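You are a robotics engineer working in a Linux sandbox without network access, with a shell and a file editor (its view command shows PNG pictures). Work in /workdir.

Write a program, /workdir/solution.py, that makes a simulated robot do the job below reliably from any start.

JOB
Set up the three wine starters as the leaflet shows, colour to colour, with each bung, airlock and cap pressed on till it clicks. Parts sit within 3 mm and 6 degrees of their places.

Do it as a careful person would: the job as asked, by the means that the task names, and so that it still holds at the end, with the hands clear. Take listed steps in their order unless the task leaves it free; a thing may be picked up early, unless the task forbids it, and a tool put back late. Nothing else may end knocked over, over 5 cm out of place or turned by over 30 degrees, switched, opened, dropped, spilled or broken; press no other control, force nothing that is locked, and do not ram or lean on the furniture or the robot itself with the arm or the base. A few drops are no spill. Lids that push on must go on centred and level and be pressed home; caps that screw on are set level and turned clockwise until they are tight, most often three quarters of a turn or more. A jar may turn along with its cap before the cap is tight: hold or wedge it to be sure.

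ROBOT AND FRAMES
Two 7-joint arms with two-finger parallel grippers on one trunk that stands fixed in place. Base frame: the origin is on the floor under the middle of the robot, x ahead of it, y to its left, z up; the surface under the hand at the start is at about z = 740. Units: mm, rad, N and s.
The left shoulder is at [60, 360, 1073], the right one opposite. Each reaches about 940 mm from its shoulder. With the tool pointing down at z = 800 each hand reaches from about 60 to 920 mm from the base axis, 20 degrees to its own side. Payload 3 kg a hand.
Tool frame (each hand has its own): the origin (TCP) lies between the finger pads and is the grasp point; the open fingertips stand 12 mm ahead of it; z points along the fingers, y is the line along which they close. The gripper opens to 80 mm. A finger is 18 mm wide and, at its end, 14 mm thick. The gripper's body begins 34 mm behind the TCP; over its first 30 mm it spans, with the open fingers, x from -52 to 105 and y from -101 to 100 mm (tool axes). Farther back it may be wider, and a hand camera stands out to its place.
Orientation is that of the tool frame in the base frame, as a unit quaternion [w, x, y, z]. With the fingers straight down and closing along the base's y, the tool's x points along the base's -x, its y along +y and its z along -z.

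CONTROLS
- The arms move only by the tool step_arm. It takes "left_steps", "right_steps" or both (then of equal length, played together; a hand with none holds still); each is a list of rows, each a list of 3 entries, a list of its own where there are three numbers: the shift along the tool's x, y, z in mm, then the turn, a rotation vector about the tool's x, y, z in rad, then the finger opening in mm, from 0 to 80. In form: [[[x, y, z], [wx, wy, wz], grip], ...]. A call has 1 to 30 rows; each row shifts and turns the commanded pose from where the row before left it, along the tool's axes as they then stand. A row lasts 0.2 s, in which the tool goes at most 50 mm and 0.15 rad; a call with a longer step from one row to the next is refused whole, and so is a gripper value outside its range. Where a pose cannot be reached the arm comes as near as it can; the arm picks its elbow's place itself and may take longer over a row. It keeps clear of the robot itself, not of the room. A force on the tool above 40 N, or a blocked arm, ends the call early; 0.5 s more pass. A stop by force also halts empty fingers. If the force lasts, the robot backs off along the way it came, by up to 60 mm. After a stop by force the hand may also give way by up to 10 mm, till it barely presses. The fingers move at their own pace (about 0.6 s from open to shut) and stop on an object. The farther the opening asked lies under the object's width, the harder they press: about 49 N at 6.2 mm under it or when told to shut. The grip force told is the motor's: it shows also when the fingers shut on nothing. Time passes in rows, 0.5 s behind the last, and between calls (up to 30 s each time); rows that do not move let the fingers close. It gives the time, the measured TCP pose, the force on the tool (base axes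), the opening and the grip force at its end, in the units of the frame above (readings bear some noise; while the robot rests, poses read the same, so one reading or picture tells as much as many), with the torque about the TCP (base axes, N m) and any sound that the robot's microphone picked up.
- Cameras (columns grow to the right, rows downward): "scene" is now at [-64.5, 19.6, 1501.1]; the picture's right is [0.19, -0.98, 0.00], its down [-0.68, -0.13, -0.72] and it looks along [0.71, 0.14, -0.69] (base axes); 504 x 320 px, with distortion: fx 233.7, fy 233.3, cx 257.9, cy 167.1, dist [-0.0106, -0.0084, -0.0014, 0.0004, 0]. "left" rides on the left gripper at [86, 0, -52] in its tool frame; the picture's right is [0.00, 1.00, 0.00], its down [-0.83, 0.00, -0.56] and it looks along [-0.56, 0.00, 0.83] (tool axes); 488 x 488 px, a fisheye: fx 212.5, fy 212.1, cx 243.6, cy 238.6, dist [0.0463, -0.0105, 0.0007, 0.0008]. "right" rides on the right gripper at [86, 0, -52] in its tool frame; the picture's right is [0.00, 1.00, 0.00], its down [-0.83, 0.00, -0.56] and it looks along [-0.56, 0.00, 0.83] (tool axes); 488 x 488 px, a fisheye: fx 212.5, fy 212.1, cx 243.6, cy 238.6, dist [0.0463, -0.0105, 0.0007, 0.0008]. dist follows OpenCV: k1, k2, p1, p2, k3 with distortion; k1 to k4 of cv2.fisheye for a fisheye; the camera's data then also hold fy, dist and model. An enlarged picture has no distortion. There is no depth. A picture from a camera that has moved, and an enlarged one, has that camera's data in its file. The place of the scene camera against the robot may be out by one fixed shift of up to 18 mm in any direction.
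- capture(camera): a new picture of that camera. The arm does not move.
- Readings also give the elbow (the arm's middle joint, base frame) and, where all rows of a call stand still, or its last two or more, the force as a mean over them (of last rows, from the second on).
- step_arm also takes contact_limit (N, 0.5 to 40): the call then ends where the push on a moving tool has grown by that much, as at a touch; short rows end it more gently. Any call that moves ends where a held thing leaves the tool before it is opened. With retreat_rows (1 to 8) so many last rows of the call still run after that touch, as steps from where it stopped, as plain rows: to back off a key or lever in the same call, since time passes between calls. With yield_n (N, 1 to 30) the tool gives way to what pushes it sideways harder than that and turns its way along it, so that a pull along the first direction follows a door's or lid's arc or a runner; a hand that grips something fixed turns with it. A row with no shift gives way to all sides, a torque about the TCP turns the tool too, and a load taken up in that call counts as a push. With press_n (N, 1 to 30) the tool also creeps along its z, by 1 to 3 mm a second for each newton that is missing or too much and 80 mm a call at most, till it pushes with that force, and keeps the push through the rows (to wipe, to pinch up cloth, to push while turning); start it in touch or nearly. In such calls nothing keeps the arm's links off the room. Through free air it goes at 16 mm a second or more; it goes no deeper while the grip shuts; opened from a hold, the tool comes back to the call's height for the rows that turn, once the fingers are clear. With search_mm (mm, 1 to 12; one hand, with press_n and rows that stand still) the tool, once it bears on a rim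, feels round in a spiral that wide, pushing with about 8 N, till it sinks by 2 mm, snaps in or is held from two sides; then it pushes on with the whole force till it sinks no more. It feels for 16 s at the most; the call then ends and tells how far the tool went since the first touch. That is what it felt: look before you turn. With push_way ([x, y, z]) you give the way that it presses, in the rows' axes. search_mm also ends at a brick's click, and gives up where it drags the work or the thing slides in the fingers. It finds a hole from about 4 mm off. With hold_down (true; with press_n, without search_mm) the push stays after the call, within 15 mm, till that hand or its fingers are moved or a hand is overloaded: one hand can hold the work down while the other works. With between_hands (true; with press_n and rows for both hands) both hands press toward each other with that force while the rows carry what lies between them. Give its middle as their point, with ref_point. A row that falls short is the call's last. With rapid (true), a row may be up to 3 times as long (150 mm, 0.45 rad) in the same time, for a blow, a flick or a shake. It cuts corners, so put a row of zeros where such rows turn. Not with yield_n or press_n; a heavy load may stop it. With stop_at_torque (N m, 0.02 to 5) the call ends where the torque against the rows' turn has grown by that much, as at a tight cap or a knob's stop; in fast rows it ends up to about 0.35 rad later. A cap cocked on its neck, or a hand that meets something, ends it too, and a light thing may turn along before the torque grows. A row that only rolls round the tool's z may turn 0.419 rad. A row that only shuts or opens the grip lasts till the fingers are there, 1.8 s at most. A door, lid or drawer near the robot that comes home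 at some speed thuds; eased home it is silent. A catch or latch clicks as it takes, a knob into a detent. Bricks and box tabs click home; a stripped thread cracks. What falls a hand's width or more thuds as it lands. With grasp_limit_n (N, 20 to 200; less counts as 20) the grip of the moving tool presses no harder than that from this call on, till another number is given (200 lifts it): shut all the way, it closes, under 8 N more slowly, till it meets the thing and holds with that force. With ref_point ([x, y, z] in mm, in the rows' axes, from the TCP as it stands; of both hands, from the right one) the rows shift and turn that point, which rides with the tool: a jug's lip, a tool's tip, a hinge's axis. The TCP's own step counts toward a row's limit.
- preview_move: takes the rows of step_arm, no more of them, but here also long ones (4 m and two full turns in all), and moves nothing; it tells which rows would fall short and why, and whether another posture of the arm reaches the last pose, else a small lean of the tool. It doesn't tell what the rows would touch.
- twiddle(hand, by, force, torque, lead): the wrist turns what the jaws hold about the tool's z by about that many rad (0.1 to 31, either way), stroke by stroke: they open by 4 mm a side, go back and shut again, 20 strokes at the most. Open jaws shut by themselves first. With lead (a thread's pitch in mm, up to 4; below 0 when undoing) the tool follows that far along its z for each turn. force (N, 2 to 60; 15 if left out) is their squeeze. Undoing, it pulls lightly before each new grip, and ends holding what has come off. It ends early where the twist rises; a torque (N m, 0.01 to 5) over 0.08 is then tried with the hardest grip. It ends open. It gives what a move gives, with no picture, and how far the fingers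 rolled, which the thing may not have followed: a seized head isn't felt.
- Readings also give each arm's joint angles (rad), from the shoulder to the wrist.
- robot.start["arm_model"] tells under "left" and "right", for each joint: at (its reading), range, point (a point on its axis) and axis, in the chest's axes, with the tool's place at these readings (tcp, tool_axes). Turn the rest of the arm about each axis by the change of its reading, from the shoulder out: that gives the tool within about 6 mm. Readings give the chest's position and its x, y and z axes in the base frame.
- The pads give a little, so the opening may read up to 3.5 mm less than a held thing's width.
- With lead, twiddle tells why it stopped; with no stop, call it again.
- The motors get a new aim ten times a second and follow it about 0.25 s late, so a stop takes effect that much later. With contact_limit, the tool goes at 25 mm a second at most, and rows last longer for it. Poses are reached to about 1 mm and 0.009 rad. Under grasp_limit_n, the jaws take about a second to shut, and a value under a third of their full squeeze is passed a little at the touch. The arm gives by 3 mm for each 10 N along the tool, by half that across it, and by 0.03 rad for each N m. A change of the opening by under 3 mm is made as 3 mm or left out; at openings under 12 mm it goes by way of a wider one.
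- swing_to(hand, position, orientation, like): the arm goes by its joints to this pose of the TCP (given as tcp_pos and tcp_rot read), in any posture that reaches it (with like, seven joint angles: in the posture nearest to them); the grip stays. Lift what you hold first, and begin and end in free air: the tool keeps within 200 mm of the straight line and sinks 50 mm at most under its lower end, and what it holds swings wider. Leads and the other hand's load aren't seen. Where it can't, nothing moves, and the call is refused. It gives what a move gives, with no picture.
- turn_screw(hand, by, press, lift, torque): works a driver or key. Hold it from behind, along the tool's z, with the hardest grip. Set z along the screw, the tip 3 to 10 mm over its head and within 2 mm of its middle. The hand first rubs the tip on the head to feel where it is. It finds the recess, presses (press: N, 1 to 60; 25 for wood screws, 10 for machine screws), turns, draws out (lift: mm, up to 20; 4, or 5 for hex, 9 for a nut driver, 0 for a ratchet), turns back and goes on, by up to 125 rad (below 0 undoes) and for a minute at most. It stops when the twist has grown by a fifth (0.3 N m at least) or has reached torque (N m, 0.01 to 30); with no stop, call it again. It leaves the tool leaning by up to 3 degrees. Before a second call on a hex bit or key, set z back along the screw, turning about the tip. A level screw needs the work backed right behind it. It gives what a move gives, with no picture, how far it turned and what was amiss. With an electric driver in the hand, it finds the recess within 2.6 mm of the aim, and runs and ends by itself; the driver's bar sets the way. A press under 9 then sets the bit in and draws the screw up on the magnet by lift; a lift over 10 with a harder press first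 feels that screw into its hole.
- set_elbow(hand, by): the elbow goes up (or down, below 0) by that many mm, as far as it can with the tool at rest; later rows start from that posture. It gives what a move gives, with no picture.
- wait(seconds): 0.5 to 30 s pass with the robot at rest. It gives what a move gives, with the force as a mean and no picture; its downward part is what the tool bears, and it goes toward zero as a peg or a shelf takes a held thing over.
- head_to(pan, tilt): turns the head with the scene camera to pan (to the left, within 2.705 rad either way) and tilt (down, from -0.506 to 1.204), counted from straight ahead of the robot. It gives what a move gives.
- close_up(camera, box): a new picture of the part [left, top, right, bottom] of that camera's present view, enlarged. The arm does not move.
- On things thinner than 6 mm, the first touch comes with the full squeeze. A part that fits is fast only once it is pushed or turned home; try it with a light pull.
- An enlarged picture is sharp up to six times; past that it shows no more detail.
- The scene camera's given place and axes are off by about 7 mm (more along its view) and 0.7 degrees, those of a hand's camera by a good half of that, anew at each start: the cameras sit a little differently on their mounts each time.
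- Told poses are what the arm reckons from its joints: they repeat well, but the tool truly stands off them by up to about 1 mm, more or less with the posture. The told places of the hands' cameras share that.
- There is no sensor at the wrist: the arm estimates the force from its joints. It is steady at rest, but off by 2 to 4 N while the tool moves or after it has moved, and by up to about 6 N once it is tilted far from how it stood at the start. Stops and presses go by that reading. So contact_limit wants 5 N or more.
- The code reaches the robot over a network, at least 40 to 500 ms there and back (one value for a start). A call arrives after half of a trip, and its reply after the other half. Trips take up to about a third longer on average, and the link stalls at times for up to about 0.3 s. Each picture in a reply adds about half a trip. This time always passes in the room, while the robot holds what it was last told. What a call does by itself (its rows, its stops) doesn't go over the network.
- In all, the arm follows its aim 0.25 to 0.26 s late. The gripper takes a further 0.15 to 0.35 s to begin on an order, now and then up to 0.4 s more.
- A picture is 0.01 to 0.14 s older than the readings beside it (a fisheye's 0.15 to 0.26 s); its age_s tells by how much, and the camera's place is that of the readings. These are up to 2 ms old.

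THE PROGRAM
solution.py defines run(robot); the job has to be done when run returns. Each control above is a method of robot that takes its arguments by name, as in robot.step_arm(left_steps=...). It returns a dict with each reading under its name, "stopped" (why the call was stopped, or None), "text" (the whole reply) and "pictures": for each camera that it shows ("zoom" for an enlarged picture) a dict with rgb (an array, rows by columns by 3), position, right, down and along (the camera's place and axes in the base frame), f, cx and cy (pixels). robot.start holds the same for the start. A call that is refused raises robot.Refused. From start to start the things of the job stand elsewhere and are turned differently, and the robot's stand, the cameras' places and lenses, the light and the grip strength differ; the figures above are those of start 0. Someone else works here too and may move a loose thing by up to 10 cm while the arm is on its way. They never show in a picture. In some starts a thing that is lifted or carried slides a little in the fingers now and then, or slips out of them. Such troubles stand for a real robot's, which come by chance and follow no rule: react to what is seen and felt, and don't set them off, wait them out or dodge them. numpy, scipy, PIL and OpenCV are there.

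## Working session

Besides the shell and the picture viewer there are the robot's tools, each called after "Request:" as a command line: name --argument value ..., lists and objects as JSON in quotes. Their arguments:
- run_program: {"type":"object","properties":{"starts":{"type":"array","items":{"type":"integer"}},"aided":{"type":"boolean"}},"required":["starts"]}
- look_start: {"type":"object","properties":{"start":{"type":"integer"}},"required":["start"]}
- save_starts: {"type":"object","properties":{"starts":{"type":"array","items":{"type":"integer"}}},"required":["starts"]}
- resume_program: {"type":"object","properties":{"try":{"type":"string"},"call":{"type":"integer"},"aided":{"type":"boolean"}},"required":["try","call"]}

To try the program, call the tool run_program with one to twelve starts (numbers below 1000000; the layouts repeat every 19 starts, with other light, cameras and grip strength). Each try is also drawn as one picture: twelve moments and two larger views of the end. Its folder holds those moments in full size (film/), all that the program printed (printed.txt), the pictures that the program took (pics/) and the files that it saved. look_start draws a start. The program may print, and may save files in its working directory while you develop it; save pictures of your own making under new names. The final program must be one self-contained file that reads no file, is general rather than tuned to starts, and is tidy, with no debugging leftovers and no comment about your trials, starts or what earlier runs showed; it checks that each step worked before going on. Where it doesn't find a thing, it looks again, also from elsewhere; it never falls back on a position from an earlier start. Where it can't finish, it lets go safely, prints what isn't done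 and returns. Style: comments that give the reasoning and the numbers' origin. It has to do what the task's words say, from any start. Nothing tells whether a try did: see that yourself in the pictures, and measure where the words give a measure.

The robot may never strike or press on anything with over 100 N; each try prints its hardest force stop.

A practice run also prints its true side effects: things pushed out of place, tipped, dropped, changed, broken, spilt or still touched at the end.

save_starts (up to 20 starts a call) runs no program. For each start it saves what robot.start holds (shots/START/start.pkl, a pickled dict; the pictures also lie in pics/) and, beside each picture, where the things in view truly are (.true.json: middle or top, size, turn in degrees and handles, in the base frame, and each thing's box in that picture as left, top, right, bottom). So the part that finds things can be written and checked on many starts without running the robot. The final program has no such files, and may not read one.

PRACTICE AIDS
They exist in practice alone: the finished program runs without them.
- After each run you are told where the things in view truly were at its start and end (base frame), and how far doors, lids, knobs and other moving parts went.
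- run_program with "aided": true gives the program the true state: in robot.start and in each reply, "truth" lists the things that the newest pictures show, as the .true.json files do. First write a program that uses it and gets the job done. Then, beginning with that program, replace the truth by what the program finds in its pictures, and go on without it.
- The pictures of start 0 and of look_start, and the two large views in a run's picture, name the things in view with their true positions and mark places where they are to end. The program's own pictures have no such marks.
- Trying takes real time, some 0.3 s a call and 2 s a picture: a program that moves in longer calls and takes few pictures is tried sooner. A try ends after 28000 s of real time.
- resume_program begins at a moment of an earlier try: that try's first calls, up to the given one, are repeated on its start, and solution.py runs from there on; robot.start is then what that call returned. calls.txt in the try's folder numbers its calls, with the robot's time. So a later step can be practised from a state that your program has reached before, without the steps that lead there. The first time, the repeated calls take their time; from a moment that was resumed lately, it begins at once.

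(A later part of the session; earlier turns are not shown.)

```bash
cd /workdir && cat src/a_things.py src/c_plan.py
```

```text
"""Sets up the three wine starters as the leaflet shows.

The leaflet's order is: bottles into the rings of the warming block, bungs into the
bottles, airlocks into the bungs, caps onto the airlocks, all colour to colour, and
last the thermometer into the block's steel pocket.

All parts are solids of revolution. They are found and measured by fitting their
known outlines to the pictures of the hand cameras, whose mounts are calibrated
first on the block's three rings. Every part is looked at just before it is taken,
and again in the fingers, together with its place, just before it goes in.

Units are mm, rad and N. Part sizes were measured in enlarged pictures.
"""
from contextlib import suppress
from dataclasses import dataclass
from itertools import permutations

import cv2
import numpy as np
from scipy.ndimage import gaussian_filter1d
from scipy.spatial.transform import Rotation

COLOURS = ("red", "yellow", "blue")
UP = np.array([0.0, 0.0, 1.0])
TABLE = 740.0                            # height of the table top, from the job's description
WORK_AREA = (200.0, 980.0, 800.0)        # least x, greatest x, greatest |y| that a hand can get near


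class Trouble(Exception):
    """A step did not work."""


# ----------------------------------------------------------------------------- geometry

def norm(v):
    return np.linalg.norm(v, axis=-1)


def unit(v):
    v = np.asarray(v, float)
    return v / np.maximum(norm(v), 1e-9)[..., None]


def rot(vector):
    return Rotation.from_rotvec(vector).as_matrix()


def rotvec(matrix):
    return Rotation.from_matrix(matrix).as_rotvec()


def wrap(angle):
    return (angle + np.pi) % (2 * np.pi) - np.pi


def frame(yaw, lean=0.0):
    """Axes whose z leans from the vertical towards the compass direction yaw."""
    return Rotation.from_euler("ZY", np.stack(np.broadcast_arrays(yaw, lean), -1)).as_matrix()


def tool_axes(yaw, tilt=0.0):
    """Tool axes with the fingers down, turned by yaw and tilted about the line along which they close.

    A tilt below 0 lowers the camera's side; at yaw 0 the fingers then point ahead.
    """
    return frame(yaw, np.pi + np.asarray(tilt))


def at_height(point, z):
    return np.array([point[0], point[1], z])


def in_work_area(points):
    x, y = points[..., 0], points[..., 1]
    return (x > WORK_AREA[0]) & (x < WORK_AREA[1]) & (np.abs(y) < WORK_AREA[2])


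# ----------------------------------------------------------------------------- the things

# What a surface looks like: the part's own colour, something else, maybe coloured
# (wine, or colour behind glass), bare steel, clear glass. Glass has no outline but dims other things.
COLOURED, PLAIN, UNSURE, STEEL, GLASS = range(5)


@dataclass(eq=False)
class Kind:
    """A kind of part. Heights count along its axis, from its lower end as it is fitted."""
    name: str
    profile: list            # (radius, height, look of the strip that ends here)
    hull: list               # (radius, from, to): cylinders for the hand to keep clear of
    found_at: float = 0.0    # height over the table at which it waits
    seat: float = 0.0        # height over the table when it is home
    entry: float = 0.0       # how far it goes into its place
    bands: tuple = ()        # (from, to, diameter): where the pads may lie
    leans: tuple = ()        # angles from upright in which it can rest on the table

    def __post_init__(self):
        pairs = list(zip(self.profile, self.profile[1:]))
        self.strips = np.array([[*a[:2], *b[:2]] for a, b in pairs], float)
        self.looks = np.array([b[2] for _, b in pairs])
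        self.height = max(top for _, _, top in self.hull)
        self.radius = max(radius for radius, _, _ in self.hull)
        self.bulk = np.mean(max(self.hull)[1:])      # height of the middle of its thickest piece
        self.rims = np.array(sorted({p[:2] for p in self.profile if p[0] > 0}), float)

    def rest_height(self, lean):
        """Height of the lower end over the surface on which the part rests."""
        return float(np.max(self.rims[:, 0] * np.sin(lean) - self.rims[:, 1] * np.cos(lean)))


RING = Kind(
    "ring",
    [(35, 0), (35, 15.5, COLOURED), (32.2, 15.5, COLOURED), (29.2, 12.5, COLOURED), (29.2, 0, COLOURED),
     (0, 0, PLAIN)],
    hull=[(35, 0, 16)], found_at=24)
POCKET = Kind(
    "pocket",
    [(9, 0), (9, 36, STEEL), (5.3, 36, STEEL), (3, 33.5, STEEL), (3, 0, PLAIN)],
    hull=[(9, 0, 36)], found_at=24)
BOTTLE = Kind(
    "bottle",
    [(0, 0), (26.5, 0, UNSURE), (26.5, 26, UNSURE), (28.4, 26, COLOURED), (28.4, 30, COLOURED),
     (28.4, 53, PLAIN), (28.4, 62, COLOURED), (26.5, 62, UNSURE), (26.5, 70, UNSURE), (25, 73, PLAIN),
     (0, 73, PLAIN), (27.5, 73, GLASS), (26, 84, GLASS), (16.5, 98, GLASS), (16.5, 120, GLASS), (0, 120, GLASS)],
    hull=[(28.5, 0, 85), (23, 85, 95), (16.5, 95, 120)],
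    seat=24, entry=16, bands=[(99, 120, 32)], leans=(0.0, np.pi / 2))
BUNG = Kind(
    "bung",
    [(4.3, 0), (9.3, 0, COLOURED), (12.2, 6.5, COLOURED), (12.2, 14, COLOURED), (17, 14, COLOURED),
     (17.7, 14.7, COLOURED), (17.7, 26, COLOURED), (16.7, 27, COLOURED), (5.5, 27, COLOURED),
     (4.3, 25.5, COLOURED), (4.3, 0, UNSURE)],
    hull=[(12.2, 0, 14), (17.7, 14, 27)],
    found_at=26, seat=130, entry=14, bands=[(14, 27, 36)], leans=(0.0, 1.1, np.pi / 2, np.pi))
AIRLOCK = Kind(
    "airlock",
    [(0, 0), (3, 0, COLOURED), (4, 4, COLOURED), (4, 20, COLOURED), (9, 20, COLOURED), (15, 26, COLOURED),
     (15, 36, COLOURED), (13, 36, UNSURE), (13, 58, PLAIN), (0, 58, PLAIN), (15, 58, GLASS), (15, 78, GLASS),
     (0, 78, GLASS)],
    hull=[(4, 0, 20), (15, 20, 78)],
    found_at=20, seat=137, entry=20, bands=[(46, 78, 30)], leans=(np.pi / 2, np.pi))
CAP = Kind(
    "cap",
    [(0, 11), (15.5, 11, COLOURED), (15.5, 0, COLOURED), (18.5, 0, COLOURED), (18.5, 14.5, COLOURED),
     (17, 16, COLOURED), (0, 16, COLOURED)],
    hull=[(18.5, 0, 16)],
    seat=204, entry=11, bands=[(0, 16, 37)], leans=(0.0, np.pi / 2, np.pi))
THERMOMETER = Kind(
    "thermometer",
    [(0, 0), (1, 0, STEEL), (2.4, 4, STEEL), (2.4, 34, STEEL), (16, 34, STEEL), (18, 36, STEEL),
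     (18, 48, STEEL), (0, 48, STEEL)],
    hull=[(2.5, 0, 34), (18, 34, 48)],
    seat=26, entry=34, bands=[(34, 48, 36), (4, 33, 5)], leans=(1.15, 1.66, np.pi))
STACK = (BOTTLE, BUNG, AIRLOCK, CAP)
STEPS = (*STACK, THERMOMETER)
CLICKING = (BUNG, AIRLOCK, CAP)


class Body:
    """A part at a place: p is its lower end, the third column of R its axis."""

    def __init__(self, kind, colour, p, R=None):
        self.kind, self.colour = kind, colour
        self.p = np.array(p, float)
        self.R = np.eye(3) if R is None else R
        self.stretch = np.ones(3)      # along the columns of R, for rubber in a grip

    def __str__(self):
        return f"{self.colour} {self.kind.name}" if self.colour else self.kind.name

    @property
    def axis(self):
        return self.R[:, 2]

    @property
    def lean(self):
        return float(np.arccos(np.clip(self.axis[2], -1, 1)))

    @property
    def yaw(self):
        """The compass direction in which it leans."""
        return float(np.arctan2(-self.R[0, 1], self.R[1, 1]) if np.sin(self.lean) < 0.1 else
                     np.arctan2(self.axis[1], self.axis[0]))

    @property
    def middle(self):
        return self.point(self.kind.height / 2)

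    @property
    def size(self):
        """Radius of a ball about the middle that holds the part."""
        return np.hypot(self.kind.radius, self.kind.height / 2)

    def point(self, height):
        return self.p + height * self.axis

    def copy(self):
        return Body(self.kind, self.colour, self.p, self.R)

    def to_world(self, points):
        return points * self.stretch @ self.R.T + self.p

    def to_own(self, points):
        return (points - self.p) @ self.R / self.stretch

    def pieces(self):
        """Points on the rims of each cylinder of the hull."""
        a = np.linspace(0, 2 * np.pi, 24, endpoint=False)
        return [self.to_world(np.vstack([np.c_[r * np.cos(a), r * np.sin(a), np.full(24, z)] for z in ends]))
                for r, *ends in self.kind.hull]

    def skin(self):
        return np.vstack(self.pieces())

    def hit(self, eye, rays, glass=True):
        """For each ray: the distance to the first strip that it meets, and that strip's number."""
        r0, z0, r1, z1 = self.kind.strips[glass | (self.kind.looks != GLASS)].T[:, :, None]
        (ox, oy, oz), (dx, dy, dz) = self.to_own(eye), self.to_own(self.p + rays).T
        A, B, C = dx * dx + dy * dy, dx * ox + dy * oy, ox * ox + oy * oy     # radius^2 = A t^2 + 2 B t + C
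        flat = z0 == z1
        slope = (r1 - r0) / np.where(flat, 1, z1 - z0)
        r_eye = r0 + slope * (oz - z0)
        a, b, c = A - (slope * dz) ** 2, B - slope * r_eye * dz, C - r_eye ** 2
        first = np.full(a.shape, np.inf)
        with np.errstate(all="ignore"):
            root = np.sqrt(b * b - a * c)
            for t in ((-b - root) / a, (-b + root) / a):
                z = oz + t * dz
                first = np.where(~flat & (t > 0) & (t < first) & ((z - z0) * (z - z1) <= 0), t, first)
            t = (z0 - oz) / dz
            r = np.sqrt(A * t * t + 2 * B * t + C)
            first = np.where(flat & (t > 0) & ((r - r0) * (r - r1) <= 0), t, first)
        return first.min(0), first.argmin(0)


class Box:
    """A box about its middle; it hides things and is in the hand's way."""
    colour = None

    def __init__(self, middle, half, R=None):
        self.middle, self.half = np.array(middle, float), np.array(half, float)
        self.R = np.eye(3) if R is None else R
        self.size = norm(self.half)

    def placed(self, p, R):
        return Box(p + R @ self.middle, self.half, R @ self.R)

    def skin(self, spacing):
        """Points on the faces, about spacing apart."""
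        grid = np.stack(np.meshgrid(*[np.linspace(-1, 1, int(np.ceil(2 * h / spacing)) + 1) for h in self.half]), -1)
        grid = grid.reshape(-1, 3)
        return (grid[np.abs(grid).max(1) == 1] * self.half) @ self.R.T + self.middle

    def pieces(self):
        """The corners of slices of the box, thin enough to follow its lean in steps of 5 mm."""
        count = 1 + int(2 * self.half[2] * norm(self.R[:2, 2]) / 5)
        cuts = np.linspace(-1, 1, count + 1)
        return [np.array([(x, y, z) for x in (-1, 1) for y in (-1, 1) for z in ends]) * self.half @ self.R.T
                + self.middle for ends in zip(cuts, cuts[1:])]

    def hit(self, eye, rays, glass=True):
        o, d = (eye - self.middle) @ self.R, rays @ self.R
        with np.errstate(all="ignore"):
            t0, t1 = (-self.half - o) / d, (self.half - o) / d
        near, far = np.minimum(t0, t1).max(-1), np.maximum(t0, t1).min(-1)
        return np.where((near < far) & (near > 0), near, np.inf), None


class WarmingBlock:
    """The block with its rings and pocket. Its x runs from the red ring to the blue one."""
    PITCH = 85.0
    POCKET_AT = np.array([146.0, -15.0, 0.0])      # from the yellow ring
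    PLATE = Box((20, 0, -12), (149, 48, 12))

    def __init__(self, p, yaw):
        self.rings = {c: Body(RING, c, p) for c in COLOURS}
        self.pocket = Body(POCKET, None, p)
        self.place(p, yaw)

    def place(self, p, yaw):
        """p is the middle of the yellow ring's floor."""
        self.p, self.yaw, R = np.array(p, float), yaw, frame(yaw)
        for step, ring in zip((-1, 0, 1), self.rings.values()):
            ring.p, ring.R = self.p + step * self.PITCH * R[:, 0], R
        self.pocket.p, self.pocket.R = self.p + R @ self.POCKET_AT, R
        self.plate = self.PLATE.placed(self.p, R)

    def things(self):
        return [self.plate, self.pocket, *self.rings.values()]


ROWS_APART = 55.0      # the draining block's row of bungs from its row of airlocks


def draining_block(bungs, airlocks):
    """The draining block, from the two rows that stand in it, which are centred 26 mm off its middle."""
    rows = [np.array([b.p[:2] for b in row]) for row in (bungs, airlocks)]
    along = np.linalg.svd(np.vstack([row - row.mean(0) for row in rows]))[2][0]
    apart = rows[1].mean(0) - rows[0].mean(0)
    along = along * np.sign(along[0] * apart[1] - along[1] * apart[0])
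    middle = np.vstack(rows).mean(0) + 26 * along
    return Box((*middle, TABLE + 20), (100, 50, 20), frame(np.arctan2(along[1], along[0])))


LEAFLET_WIDTH, LEAFLET_LENGTH, LEAFLET_LEAN = 420.0, 297.0, 0.47      # an A3 card that leans back


def leaflet(foot, yaw):
    """The leaflet as a slab behind its face; foot is the middle of its lower edge, yaw the way to its back."""
    slab = Box((20, 0, LEAFLET_LENGTH / 2), (20, LEAFLET_WIDTH / 2, LEAFLET_LENGTH / 2))
    return slab.placed(at_height(foot, TABLE), frame(yaw, LEAFLET_LEAN))


# The gripper in the tool frame: the sizes given for it, split into boxes as it shows in pictures.
PALM = Box((0, 0, -68), (22, 103, 34))
BACK_BOX = Box((-37, 0, -65), (16, 19, 21))
CAMERA_BOX = Box((89.5, 0, -66), (13, 14, 13), frame(0.0, -0.597))
CAMERA_STALK = Box((50, 0, -80), (33, 8, 8), frame(0.0, -0.38))
WRIST = Body(Kind("wrist", [], hull=[(46, -215, -160), (46, -160, -105)]), None, (0, 0, 0))
WRIST_KNOBS = [Box((-60, side * 60, -122), (18, 18, 18)) for side in (-1, 1)]
HAND_POINTS = np.vstack([WRIST.skin()] + [box.skin(12) for box in (PALM, BACK_BOX, CAMERA_BOX, CAMERA_STALK,
                                                                   *WRIST_KNOBS)])


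def finger_boxes(opening):
    """Each finger: its pad, and the part that slants outward from there to the palm."""
    boxes = []
    for side in (-1, 1):
        boxes.append(Box((0, side * (opening / 2 + 7), 2), (9, 7, 10)))
        boxes.append(Box((0, side * (opening / 2 + 15.5), -19), (10.5, 7, 14), rot([side * 0.5, 0, 0])))
    return boxes


FINGER_POINTS = np.vstack([box.skin(9) for box in finger_boxes(0.1)])


# ----------------------------------------------------------------------------- where a hand can go

class Relief:
    """Height maps of things, in cells of 1 mm.

    Nothing overhangs in them, so a hand that is clear at a pose is also clear on its way straight down to it.
    """
    CORNER, CELLS = np.array([-100, -1100]), np.array([1400, 2200])

    def __init__(self, things):
        self.pieces = sorted((piece for thing in things for piece in thing.pieces()), key=lambda c: c[:, 2].max())
        self.maps = {}

    def cells(self, points):
        return np.clip(points[..., :2] - self.CORNER + 0.5, 0, self.CELLS - 1).astype(np.int32)

    def height(self, points, margin):
        """The top of the highest thing within margin of each point's plumb line."""
        if margin not in self.maps:
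            grid = self.maps[margin] = np.full(self.CELLS[::-1], TABLE, np.float32)
            for piece in self.pieces:
                hull, top = cv2.convexHull(self.cells(piece)), float(piece[:, 2].max())
                cv2.fillConvexPoly(grid, hull, top)
                cv2.polylines(grid, [hull], True, top, 2 * margin)
        cells = self.cells(points)
        return self.maps[margin][cells[..., 1], cells[..., 0]]


def carried(points, p, R):
    """Points given in the tool frame, for each of several poses."""
    return np.float32(points) @ np.float32(R).swapaxes(-1, -2) + np.float32(p)[:, None]


class Linkage:
    """An arm's joints, to judge which poses it reaches in its usual posture, with the elbow up."""
    FREE = [0, 1, 3, 4, 5, 6]      # the third joint swings the elbow sideways, and is left at 0
    HIGH = 1035.0                  # TCP height at which any part passes over finished starters
    # The forearm bends towards the robot's middle. Balls of 55 mm radius hold it: so far aside, so far from the wrist.
    FOREARM = np.array([(0, 0), (40, 0), (75, 0), (65, 70), (45, 140), (10, 210), (0, 290)])

    def __init__(self, start, side):
        model = {key: np.array(value, float) for key, value in start["arm_model"][side].items()}
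        origin, chest = np.array(start["chest position"], float), np.array(start["chest axes"], float)
        self.at, self.range = model["at"], model["range"]
        self.points, self.axes = origin + model["point"] @ chest, unit(model["axis"] @ chest)
        self.tool = origin + model["tcp"] @ chest, model["tool_axes"] @ chest
        self.shoulder, self.side, self.sense = self.points[0], np.sign(self.points[0, 1]), np.sign(self.axes[0, 2])
        self.shunned = []          # poses over which something went wrong

    def forward(self, q):
        """For rows of joint angles: a point on each joint's axis, the axes, and the tool's pose."""
        R, t, points, axes = np.tile(np.eye(3), (len(q), 1, 1)), np.zeros((len(q), 3)), [], []
        for j in range(7):
            points.append(R @ self.points[j] + t)
            axes.append(R @ self.axes[j])
            R = R @ rot(np.outer(q[:, j] - self.at[j], self.axes[j]))
            t = points[-1] - R @ self.points[j]
        return np.stack(points, 1), np.stack(axes, 1), R @ self.tool[0] + t, R @ self.tool[1].T

    def bearing(self, p):
        return np.arctan2(p[..., 1] - self.shoulder[1], p[..., 0] - self.shoulder[0])

    def yaw(self, p, R):
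        """The tool's turn about the vertical, counted within the range that the last joint allows there."""
        yaw = np.arctan2(-R[..., 1, 0] - R[..., 0, 1], R[..., 1, 1] - R[..., 0, 0])
        middle = self.bearing(p) - self.sense * self.range[6].mean()
        return middle + wrap(yaw - middle)

    def solve(self, p, R):
        """Joint angles for poses, by damped Newton steps; also the forearm's balls and whether the poses were met."""
        q = np.tile([0, 0.4, 0, 1.6, 0, 1.1, 0], (len(p), 1))
        q[:, 0] = self.sense * self.bearing(p)
        q[:, 6] = q[:, 0] - self.sense * self.yaw(p, R)
        for _ in range(11):
            points, axes, tcp, tool = self.forward(q)
            miss = np.c_[(p - tcp) / 300, rotvec(R @ tool.swapaxes(1, 2))]      # 300 mm count like 1 rad
            slopes = np.concatenate([np.cross(axes, (tcp[:, None] - points) / 300), axes], -1)[:, self.FREE]
            step = np.linalg.solve(slopes @ slopes.swapaxes(1, 2) + 0.003 * np.eye(6), slopes @ miss[..., None])[..., 0]
            q[:, self.FREE] += step * np.minimum(1, 0.5 / (norm(step) + 1e-9))[:, None]
        return q, points[:, 4:5] + self.side * (self.FOREARM * [-1, 1]) @ axes[:, [5, 4]], norm(miss) < 0.01

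    def strain(self, p, R, relief):
        """A cost for the posture at each pose, endless where it is out of reach or the forearm meets something.

        The arm is stretched where the fourth joint nears 0.47, and its wrist may flip where the sixth nears 0.
        """
        q, forearm, met = self.solve(p, R)
        room = np.minimum(q - self.range[:, 0], self.range[:, 1] - q).min(1)
        clear = (forearm[..., 2] - 65 > relief.height(forearm, 70)).all(1)
        clear &= np.minimum(self.side * p[:, 1], self.side * forearm[:, 0, 1]) > -320     # of the other arm, parked
        cost = (np.maximum(0.9 - q[:, 3], 0) * 4 + np.maximum(0.5 - q[:, 5], 0) * 6
                + np.maximum(np.abs(q[:, 4]) - 1.0, 0) * 3 + np.maximum(0.5 - room, 0))
        fine = met & clear & (room > 0.15) & (q[:, 3] > 0.6) & (q[:, 5] > 0.1) & (np.abs(q[:, 4]) < 1.7)
        return np.where(fine, cost, np.inf)

    def cost(self, p, R, opening, relief):
        """A cost for going down to each pose from high above. It grows with tilt, nearness to things and strain."""
        cost = 1.5 * np.arccos(np.clip(-R[:, 2, 2], -1, 1)) ** 2
        for place, axes in self.shunned:
            cost[(norm(p[:, :2] - place[:2]) < 25) & (norm(rotvec(axes.T @ R)) < 0.6)] += 1.5
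        spread = np.multiply.outer(opening / 2, np.sign(FINGER_POINTS) * [0, 1, 0])
        fingers, hand = carried(FINGER_POINTS + spread, p, R), carried(HAND_POINTS, p, R)
        # Things are known to 1 or 2 mm; the fingers have to go close, the rest of the hand should not.
        for margin, price in ((1, np.inf), (3, 1.5), (6, 0.4)):
            cost[(fingers[..., 2] < relief.height(fingers, margin) + 1).any(1)] += price
        for margin, price in ((3, np.inf), (6, 2.5), (12, 0.8), (20, 0.3)):
            cost[(hand[..., 2] < relief.height(hand, margin) + margin).any(1)] += price
        for place in (p, np.c_[p[:, :2], np.maximum(p[:, 2], self.HIGH)]):
            left = np.isfinite(cost)
            if left.any():
                cost[left] += self.strain(place[left], R[left], relief)
        return cost


# ----------------------------------------------------------------------------- how to hold a part

SLANTS = np.radians(np.arange(-180, 180, 5))      # from the part's axis to the fingers, about the closing line
SPINS = np.radians(np.arange(0, 360, 10))         # round the part's axis
MOST_TILT = np.radians(56)                        # beyond it the wrist comes down among the things
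SPARE = 10.0                                      # how much wider than a part the fingers open


@dataclass
class Grip:
    """A way to hold a part, whatever the spin round its axis."""
    turn: np.ndarray         # the tool's axes in the part's frame
    height: float            # where along the part's axis the TCP is
    width: float
    back: float = 0.0        # how far short of that axis it stays

    def pose(self, body, spin):
        R = body.R @ frame(spin) @ self.turn
        return body.point(self.height) - self.back * R[:, 2], R


def grips_for(body):
    """Grips across each band, as deep as the pads' corners (12 ahead, 9 aside) can go with 2 mm to spare."""
    depths = 12 * np.abs(np.cos(SLANTS)) + 9 * np.abs(np.sin(SLANTS)) + 2
    grips = [Grip(turn, high - depth if body.lean > 2.4 else low + depth, width)
             for low, high, width in body.kind.bands for turn, depth in zip(tool_axes(0, SLANTS), depths)]
    if body.kind is THERMOMETER:
        # Where something stands close to it: with the pads past the dial on the stem's side, or on the dial's faces.
        low, high, width = body.kind.bands[0]
        grips += [Grip(turn, height, width) for turn in tool_axes(0, SLANTS) for height in (low + 2, low + 7)]
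        grips += [Grip(rot([side * np.pi / 2, 0, 0]), (low + high) / 2, high - low, width / 2) for side in (-1, 1)]
    return grips


def rate_grips(linkage, bodies, grips, relief):
    """For each of bodies and each of grips: the cost of holding it so with the best spin, and that spin."""
    turns, heights, widths, backs = (np.array([getattr(grip, name) for grip in grips])
                                     for name in ("turn", "height", "width", "back"))
    turns = frame(SPINS) @ turns[:, None]
    axes, ends = np.array([body.R for body in bodies]), np.array([body.p for body in bodies])
    rises = np.einsum("bi,gsij->bgsj", axes[:, 2], turns)      # how much each tool axis points up
    level = (np.abs(rises[..., 1]) < 0.05) | (backs > 0)[:, None]
    usable = np.argwhere(level & (rises[..., 2] < -np.cos(MOST_TILT)))
    cost = np.full(level.shape, np.inf)
    for first in range(0, len(usable), 2000):
        b, g, s = usable[first:first + 2000].T
        R = axes[b] @ turns[g, s]
        p = ends[b] + heights[g, None] * axes[b, :, 2] - backs[g, None] * R[:, :, 2]
        cost[b, g, s] = linkage.cost(p, R, widths[g] + SPARE, relief)
    return cost.min(-1), SPINS[cost.argmin(-1)]


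@dataclass
class Move:
    """One arm takes a part with one grip and sets it down at a place."""
    cost: float = np.inf
    arm: object = None
    grip: Grip = None
    take_spin: float = 0.0
    put_spin: float = 0.0
    place: Body = None

    def __lt__(self, other):
        return self.cost < other.cost


def cheapest_moves(arms, parts, places, around_parts, around_places):
    """The cheapest move to each of places, or from each of parts; one of the two lists holds a single body."""
    best = [Move() for _ in range(max(len(parts), len(places)))]
    single, relief = (parts, around_parts) if len(parts) == 1 else (places, around_places)
    for arm in arms:
        grips = grips_for(parts[0])
        costs, spins = rate_grips(arm.linkage, single, grips, relief)
        usable = np.isfinite(costs[0])
        if not usable.any():
            continue
        grips, ends = [grip for grip, ok in zip(grips, usable) if ok], [(costs[:, usable], spins[:, usable])]
        if single is parts:
            ends.append(rate_grips(arm.linkage, places, grips, around_places))
        else:
            ends.insert(0, rate_grips(arm.linkage, parts, grips, around_parts))
        take, take_spins, put, put_spins = np.broadcast_arrays(*ends[0], *ends[1])
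        total = take + put + (0 if arm.busy else 0.3)      # changing arms takes time
        total = total + [0.5 * (grip.back > 0) for grip in grips]
        for n, g in enumerate(total.argmin(1)):
            if total[n, g] < best[n].cost:
                best[n] = Move(total[n, g], arm, grips[g], take_spins[n, g], put_spins[n, g], places[n % len(places)])
    return best


def resting_places(part, relief, table):
    """Ways in which the part could lie or stand at a few roomy spots, well within the table and the arms' reach."""
    grid = table_grid(CELL)[::10, ::10][cv2.erode(np.uint8(table), np.ones((41, 41)))[::10, ::10] > 0]
    grid = grid[(np.abs(grid[:, 0] - 560) < 170) & (np.abs(grid[:, 1]) < 500)]
    room = sum(relief.height(grid, margin) == TABLE for margin in (50, 90, 130))
    score, spots = np.where(room > 0, room - norm(grid - part.p) / 600, -np.inf), []
    while len(spots) < 5 and np.isfinite(score.max()):
        spots.append(grid[score.argmax()])
        score[norm(grid - spots[-1]) < 130] = -np.inf
    return [Body(part.kind, part.colour, spot + UP * part.kind.rest_height(lean), frame(yaw, lean))
            for spot in spots for lean in part.kind.leans if lean < 2.4
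            for yaw in (SPINS[::3] if lean else [0.0])]


def cheapest_detour(arms, part, goal, now, later, around_goal, table):
    """The best move to a place at which to grip the part anew, with the things round it as they are now and later."""
    places = resting_places(part, later, table)
    if not places:
        return Move()
    detours = cheapest_moves(arms, [part], places, now, now)
    for detour, onward in zip(detours, cheapest_moves(arms, places, [goal], later, around_goal)):
        detour.cost += min(onward.cost, 20) + 1.5      # where no move leads on, a further detour may
    return min(detours)


def taking_cost(arms, part, relief):
    return min(rate_grips(arm.linkage, [part], grips_for(part), relief)[0].min() for arm in arms)


def plan_views(arms, spot, relief):
    """An arm and two poses from which its camera sees a spot from near, from two sides, past whatever stands there."""
    plans = []
    for arm in arms:
        inward = unit(at_height(arm.linkage.shoulder - spot, 0))
        places = np.array([spot + back * inward + height * UP for back in (0, 60, 130) for height in (150, 210, 290)])
        p, R = places.repeat(len(SPINS), 0), np.tile(tool_axes(SPINS), (len(places), 1, 1))
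        sight = p + R @ arm.camera[0] - spot
        line = spot + 10 * UP + np.linspace(0.05, 1, 40)[:, None, None] * sight
        cost = (arm.linkage.cost(p, R, np.full(len(p), 80.0), relief) + norm(sight) / 80 + (0 if arm.busy else 1)
                + 4 * (line[..., 2] < relief.height(line, 8)).any(0)
                + 4 * (unit(sight)[:, 2] > 0.8)      # from straight above, a bottle's label does not show
                + 20 * ((unit(-sight) * (R @ arm.camera[1][:, 2])).sum(1) < 0.85))
        apart = norm(unit(sight)[:, None] - unit(sight))
        pairs = cost[:, None] + cost + 12 * np.maximum(0.5 - apart, 0)
        best = np.unravel_index(pairs.argmin(), pairs.shape)
        plans.append((pairs[best], arm, [(p[k], R[k]) for k in best]))
    cost, arm, poses = min(plans, key=lambda plan: plan[0])
    return arm, poses if np.isfinite(cost) else []
```

```bash
cd /workdir && cat src/d_arm.py dev/drop.py dev/shim.py
```

```text
# ----------------------------------------------------------------------------- moving an arm

class Arm:
    """One arm with its gripper and its camera."""
    STEP, TURN = 48.0, 0.14      # a little under what one row may do
    TOUCH = 6.0                  # N; the force reading strays by up to 4 N while the arm moves

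    def __init__(self, robot, side):
        self.robot, self.side = robot, side
        self.linkage = Linkage(robot.start, side)
        self.busy, self.load, self.opening, self.clicked = False, None, 80.0, False
        self.note(robot.start)
        self.gain, self.mount = np.ones(3), np.zeros(6)
        picture = robot.start["pictures"][side]
        eye, axes = camera_pose(picture)
        self.camera = (eye - self.p) @ self.R, self.R.T @ axes      # in the tool frame
        self.gain = white_balance(self.view(picture))

    def note(self, reply):
        """Takes the readings from a reply."""
        w, x, y, z = reply[f"{self.side}_tcp_rot"]
        self.is_at(np.array(reply[f"{self.side}_tcp_pos"], float), Rotation.from_quat([x, y, z, w]).as_matrix())
        self.width, self.joints = reply[f"{self.side}_grip_width"], reply[f"{self.side}_joint angles"]
        self.clicked |= any(word in str(reply.get("heard")) for word in ("snap", "click"))
        return reply

    def is_at(self, p, R):
        self.p, self.R = p, R
        if self.load:
            part, offset, turn = self.load
            part.p, part.R = p + R @ offset, R @ turn

    def hold(self, part):
        """From now on the part moves with the hand, as it lies to it now."""
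        if part.kind is BUNG:      # its rubber is squashed between the pads, which give 1 mm
            ahead = unit(np.cross(self.R[:, 1], part.axis))
            part.R = np.array([ahead, np.cross(part.axis, ahead), part.axis]).T
            part.stretch[1] = (self.width + 1) / (2 * BUNG.radius)
        self.load = part, (part.p - self.p) @ self.R, self.R.T @ part.R

    def view(self, picture):
        """Makes a view of a new picture, which also tells where the hand has come to rest."""
        eye, axes = camera_pose(picture)
        R = axes @ self.camera[1].T
        self.is_at(eye - R @ self.camera[0], R)
        return View(picture, self.gain, self.mount, (self.p, self.R), self.width)

    def look(self):
        return self.view(self.robot.capture(camera=self.side)["pictures"][self.side])

    def look_closely(self, wide, points):
        """An enlarged picture of the points, chosen in the wide view. It is sharp up to six times."""
        pixels = wide.project(points)
        half = np.clip(np.ptp(pixels, axis=0).max() * 0.6 + 8, wide.shape[0] / 12, wide.shape[0] / 2 - 1)
        middle = np.clip((pixels.min(0) + pixels.max(0)) / 2, half, wide.shape - half)
        box = [int(v) for v in (*(middle - half), *(middle + half))]
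        return self.view(self.robot.close_up(camera=self.side, box=box)["pictures"]["zoom"])

    def way(self, start, end, step):
        """Poses from start to end, a row apart and eased at both ends, so that no corner is cut.

        The tool turns about the vertical the way that the last joint allows and tilts evenly;
        what is upright in the fingers at both ends stays so.
        """
        yaws = [self.linkage.yaw(*pose) for pose in (start, end)]
        tilts = [rotvec(tool_axes(yaw).T @ R) for yaw, (_, R) in zip(yaws, (start, end))]
        size = max(norm(end[0] - start[0]) / step, (abs(yaws[1] - yaws[0]) + norm(tilts[1] - tilts[0])) / self.TURN)
        count = 1 if size < 0.3 else int(np.ceil(size)) + 2
        shares = np.cumsum([min(k + 1, count - k, 3) for k in range(count)])
        shares = shares / shares[-1]
        return (start[0] + np.outer(shares, end[0] - start[0]),
                tool_axes(yaws[0] + shares * (yaws[1] - yaws[0])) @ rot(tilts[0] + np.outer(shares, tilts[1] - tilts[0])))

    def rows(self, poses, step):
        rows, (p, R) = [], (self.p, self.R)
        for pose in poses:
            for next_p, next_R in zip(*self.way((p, R), pose, step)):
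                rows.append([((next_p - p) @ R).tolist(), rotvec(R.T @ next_R).tolist(), self.opening])
                p, R = next_p, next_R
        return rows

    def play(self, rows, **options):
        """Plays rows until one of them is stopped, and gives the replies."""
        replies = []
        for first in range(0, len(rows), 30):
            replies.append(self.note(self.robot.step_arm(**{f"{self.side}_steps": rows[first:first + 30]}, **options)))
            if replies[-1]["stopped"]:
                break
        return replies

    def still(self):
        return [[0, 0, 0], [0, 0, 0], self.opening]

    def go(self, *poses):
        """Through free air. A last row at rest lets the hand settle, since pictures are a little old."""
        stopped = self.play(self.rows(poses, self.STEP) + [self.still()])[-1]["stopped"]
        if stopped or norm(self.p - poses[-1][0]) > 10:
            raise Trouble(f"the {self.side} hand did not get there: {stopped or 'out of reach'}")

    def rise(self, by):
        self.go((self.p + by * UP, self.R))

    def feel(self, p, R, limit=TOUCH, step=4.0):
        """Goes slowly to a pose, but stops where the push has grown by limit, and then eases off by itself."""
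        self.play(self.rows([(p, R)], step), contact_limit=limit)

    def lower(self, p, R):
        """Feels its way down to a pose and tells whether it got there. One stop may be the reading's doing."""
        for _ in range(2):
            self.feel(p, R)
            if self.p[2] - p[2] < 1.5:
                return True
        return False

    def set_fingers(self, opening):
        self.opening = float(opening)
        self.play([self.still()])

    def grips(self, grip):
        """Whether the shut fingers stand as far apart as the grip is wide. The pads give 3 mm, a rubber bung 9."""
        return 0.7 * grip.width - 2.5 < self.width < grip.width + 3

    def let_go(self, opening):
        if self.load:
            self.load[0].stretch[:] = 1
        self.load = None
        self.set_fingers(opening)

    def pose_for(self, place):
        """The pose that brings the load to a place, with the least turn."""
        part = self.load[0]
        turn = rot(unit(np.cross(part.axis, place.axis)) * np.arccos(np.clip(part.axis @ place.axis, -1, 1)))
        return place.p + turn @ (self.p - part.p), turn @ self.R

    def straighten(self):
        """The arm lets its elbow drift aside, till the first joint may end at its stop. This swings it back up.

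        The tool strays meanwhile and may sink by 50 mm, so it first rises that far over the leaflet, the highest thing.
        """
        if np.abs(self.linkage.solve(self.p[None], self.R[None])[0][0] - self.joints).max() > 0.8:
            self.go((at_height(self.p, max(self.p[2], TABLE + LEAFLET_LENGTH + 50)), self.R))
            x, y, z, w = Rotation.from_matrix(self.R).as_quat().tolist()
            with suppress(self.robot.Refused):      # the drifted posture will most likely do as well
                self.note(self.robot.swing_to(hand=self.side, position=self.p.tolist(), orientation=[w, x, y, z],
                                              like=self.linkage.solve(self.p[None], self.R[None])[0][0].tolist()))

    def travel(self, p, R, things):
        """Up, across and down to a pose, with the hand and its load 20 mm above all parts and whatever else is there."""
        self.straighten()
        points = [HAND_POINTS, FINGER_POINTS + np.sign(FINGER_POINTS) * [0, self.opening / 2, 0]]
        if self.load:
            points.append((self.load[0].skin() - self.p) @ self.R)
        places, turns = self.way((self.p, self.R), (p, R), 15.0)
        points = carried(np.vstack(points), np.vstack([self.p, places]) * [1, 1, 0], np.vstack([self.R[None], turns]))
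        highest = max([TABLE + BOTTLE.height] + [t.skin()[:, 2].max() for t in things if isinstance(t, Body)])
        z = (np.maximum(Relief(things).height(points, 15), highest) + 20 - points[..., 2]).max()
        self.go((at_height(self.p, max(self.p[2], z)), self.R), (at_height(p, max(p[2], z)), R))
        if not self.load:
            self.straighten()
        self.go((p, R))



# ---- dev: drops on purpose, and goes on past failures
_CHANCE=0.3
_dropped=set(); _put0=Job.put; _handle0=Job.handle; _waiting0=Job.waiting; _failed=[]; _rng=None
def _put_drop(job,part,move,at_home):
    global _rng
    if _rng is None: _rng=np.random.default_rng(int(job.block.p[0]*1000))
    if part not in _dropped:
        _dropped.add(part)
        if _rng.random()<_CHANCE:
            a=move.arm; a.go((a.p+100*UP,a.R)); a.go((a.p+10*UP,a.R@rot([0,_rng.uniform(-.12,.12),0])))
            a.set_fingers(move.grip.width+SPARE); a.set_fingers(0); _log('DROPPED',part,_true(part))
            raise Trouble('dropped')
    return _put0(job,part,move,at_home)
Job.put=_put_drop
def _handle_on(job,part,nm):
    try: _handle0(job,part,nm)
    except Trouble as t:
        if 'move_home' not in nm.__code__.co_names: _log('aside failed',t); raise
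        print('FAILED',t); _snap(job,'failed'); _failed.append(part)
Job.handle=_handle_on
Job.waiting=lambda job,*k:[p for p in _waiting0(job,*k) if not any(u in _failed for u in [p,*job.stack(p)])]


# ---- dev shim
import pickle as _pk, time as _tm, traceback as _tb
_NAMES={'red':'damson','yellow':'elderflower','blue':'bilberry'}
class _Proxy:
    def __init__(s,robot):
        s.__dict__.update(_r=robot,truth={},n=0,t=0.0,last=None,joints={},pics=0,f=open('log.txt','w'))
        s._take(robot.start)
    def _take(s,r):
        for t in r.get('truth') or []: s.truth[t['name']]=dict(t,n=s.n)
        s.joints.update({h:r[h+'_joint angles'] for h in('left','right') if h+'_joint angles' in r})
        s.__dict__.update(t=r.get('time',s.t),last=r)
    def __getattr__(s,k):
        a=getattr(s._r,k)
        if k in('start','Refused'): return a
        def call(**kw):
            before=s.joints.get(kw.get('hand'))
            r=a(**kw); s.__dict__['n']+=1; s.__dict__['pics']+=k in('capture','close_up'); s._take(r)
            if k=='swing_to': _log('   swing',kw['hand'],'from',before,'to',r[kw['hand']+'_joint angles'])
            if r.get('stopped') or r.get('heard'):
                side='left' if 'left_steps' in kw else 'right'
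                _log(f"   [{k} lim={kw.get('contact_limit')}] stop={str(r.get('stopped')).split('): ')[-1][:44]} heard={r.get('heard')} F={r.get(side+'_wrist_force')} z={r.get(side+'_tcp_pos',[0,0,0])[2]} w={r.get(side+'_grip_width')}")
            return r
        return call
_P=None
def _log(*a):
    print(f'{_P.n:4d} {_P.t:6.1f}',*a,file=_P.f,flush=True)
def _true(part):
    for n,t in _P.truth.items():
        w=n.split()
        if w[-1]==part.kind.name and (part.colour is None or w[0] in (part.colour,_NAMES[part.colour])): return t
def _err(part):
    t=_true(part)
    est=f'{part.middle.round(1)} lean {np.degrees(part.lean):.1f}'
    if not t: return est
    return f"{est} err {(part.middle-t['centre']).round(1)} tilt {t['tilt']} age {_P.n-t['n']}"
def _state(job):
    return dict(n=_P.n,parts={(k.name,c):(b.p.copy(),b.R.copy()) for (k,c),b in job.parts.items()},home=[(b.kind.name,b.colour) for b in job.home],
        lost=[(b.kind.name,b.colour) for b in job.lost],block=job.block and (job.block.p.copy(),job.block.yaw),
        boxes=[b and (b.middle,b.half,b.R) for b in (job.drainer,job.leaflet)],table=None if job.table is None else np.packbits(job.table),
        arms=[dict(gain=a.gain,mount=a.mount,busy=a.busy,opening=a.opening,width=a.width) for a in job.arms])
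_S=[]
def _wrap(cls,name,after=None,before=None):
    f=getattr(cls,name)
    def g(self,*a,**k):
        if before: before(self,*a)
        t=_tm.process_time()
        try: r=f(self,*a,**k)
        except Trouble as e:
            _log(name,'TROUBLE',e)
            if 'get there' in str(e): _log('   ',{k:v for k,v in _P.last.items() if any(w in k for w in('tcp','joint','elbow'))},_P.last['text'].split('head pan')[-1][:400])
            raise
        if after: after(self,r,_tm.process_time()-t,*a)
        return r
    setattr(cls,name,g)
def _snap(job,what):
    _S.append(dict(_state(job),what=what)); _pk.dump(_S,open('states.pkl','wb'))
def _a_survey(job,r,dt):
    _log('survey cpu',round(dt),'block',job.block.p.round(1),round(np.degrees(job.block.yaw),1),[a.mount.round(3).tolist() for a in job.arms])
    for b in job.parts.values(): _log('  ',b,_err(b))
    _snap(job,'survey')
_wrap(Job,'survey',_a_survey)
def _lp(j,m,dt,p,*a):
    if m is not None: _log('plan',p,'aside' if a else '',round(m.cost,2),*([m.arm.side,'slant',round(np.degrees(np.arctan2(-m.grip.turn[0,2],-m.grip.turn[2,2]))),'h',round(m.grip.height,1),'w',m.grip.width,'spins',np.degrees([m.take_spin,m.put_spin]).round(),'to',m.place.p.round(),round(m.place.lean,2)] if m.arm else []),'cpu',round(dt,1)); _snap(j,'plan '+str(p))
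_wrap(Job,'move_home',_lp); _wrap(Job,'move_aside',_lp)
_wrap(Job,'locate',lambda j,r,dt,p:(_log('located',p,_err(p),'cpu',round(dt)),_snap(j,'located')))
def _inhand(a,p):
    t=_true(p); return (np.array(t['centre'])-a.p)@a.R if t else np.zeros(3)
def _rel(j,p,m,h):
    a=m.arm; t=_true(p); u=j.stack(p)[-1]; tu=_true(u) if u.kind not in(RING,POCKET) else None
    out=f" slid(tool) {(_inhand(a,p)-_P.h0).round(1)}"
    if h and t and tu:
        ah=unit(at_height(-a.R[:,0],0)); e=(p.middle-t['centre'])-(u.middle-tu['centre']); out+=f' REL ahead {e@ah:.1f} across {e@a.R[:,1]:.1f}'
    return out
_wrap(Job,'take',lambda j,r,dt,p,m:(_P.__dict__.update(h0=_inhand(m.arm,p)),_log('taken',_err(p),'w',m.arm.width),_snap(j,'taken')))
_wrap(Job,'aim',lambda j,r,dt,p,m,h,*o:(_log('aimed',_err(p),_rel(j,p,m,h)),_snap(j,'aimed')))
_wrap(Job,'lower_into',lambda j,r,dt,a,p,pl:_log('lowered',r,_err(p),'over',round(p.p[2]-pl.p[2],1)))
_wrap(Job,'press',lambda j,r,dt,a,*x:_log('pressed',r,_err(a.load[0]) if a.load else None))
_wrap(Job,'put',lambda j,r,dt,p,*a:(_log('put',_err(p)),_snap(j,'put')))
_fit,_is,_fb,_vi=fit,presence,fit_block,View.__init__
_C=[]
def _vinit(v,pic,gain,mount,pose,opening):
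    _vi(v,pic,gain,mount,pose,opening); v.tag=dict(k=_P.pics,gain=np.array(gain),mount=np.array(mount),opening=opening)
View.__init__=_vinit
def _d(t):
    return (t.kind.name,t.colour,t.p.copy(),t.R.copy(),t.stretch.copy()) if isinstance(t,Body) else (t.middle,t.half,t.R)
def _rec(what,bodies,views,scene,**k):
    import inspect
    _C.append(dict(what=what,n=_P.n,by=[f.function for f in inspect.stack()[2:5]],bodies=[_d(b) for b in bodies],views=[v.tag for v in views],scene=[_d(t) for t in scene],truth=_true(bodies[0]),**k))
def fit(bodies,views,scene,*a,**k):
    old=bodies[0].copy()
    import inspect
    if inspect.stack()[2].function=='recognise': return _fit(bodies,views,scene,*a,**k)
    if _P.verbose: _rec('fit',bodies,views,scene,a=a,k=k)
    r=_fit(bodies,views,scene,*a,**k)
    if _P.verbose: _log('    fit',bodies[-1],np.round(r,2),'moved',(bodies[0].middle-old.middle).round(1),round(np.degrees(norm(bodies[0].axis-old.axis)),1))
    return r
def fit_block(block,*a,**k):
    old=block.p.copy(); r=_fb(block,*a,**k); _log('    fit_block',round(r[0],2),r[1],'moved',(block.p-old).round(1)); return r
def presence(body,views,scene):
    import inspect
    m=_is(body,views,scene)
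    if inspect.stack()[1].function=='<lambda>': return m
    _rec('is',[body],views,scene); _pk.dump(_C,open('cases.pkl','wb'))
    t=_true(body); near=bool(t and _P.n-t['n']<2 and norm(body.middle-t['centre'])<7)
    _log('    is_there',body,round(m,2),'WRONG' if t and (m>0.2)!=near and body.kind is not THERMOMETER else ''); return m
def _restore(job,st):
    kinds={k.name:k for k in (*STACK,THERMOMETER)}
    job.parts={(kinds[k],c):Body(kinds[k],c,*v) for (k,c),v in st['parts'].items()}
    job.home=[job.parts[kinds[k],c] for k,c in st['home']]; job.lost=[job.parts[kinds[k],c] for k,c in st['lost']]
    job.block=WarmingBlock(*st['block']); job.drainer,job.leaflet=[Box(*b) for b in st['boxes']]
    sh=table_grid(CELL).shape[:2]; job.table=np.unpackbits(st['table'])[:sh[0]*sh[1]].reshape(sh)>0
    for a,d in zip(job.arms,st['arms']): a.__dict__.update(d)
_run=run
def run(robot):
    global _P
    _P=_Proxy(robot); _P.__dict__['verbose']=False
    _wrap(Job,'survey',lambda *a:_P.__dict__.update(verbose=True))
    try: _run(_P)
    except Exception:
        _log(_tb.format_exc()); print(_tb.format_exc()[-700:])
import builtins as _bi
def print(*a,**k):
    if not k and 'Trying' in str(a[0]): _log('PRINT',str(a[0])[:150])
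    else: _bi.print(*a,**k)
```

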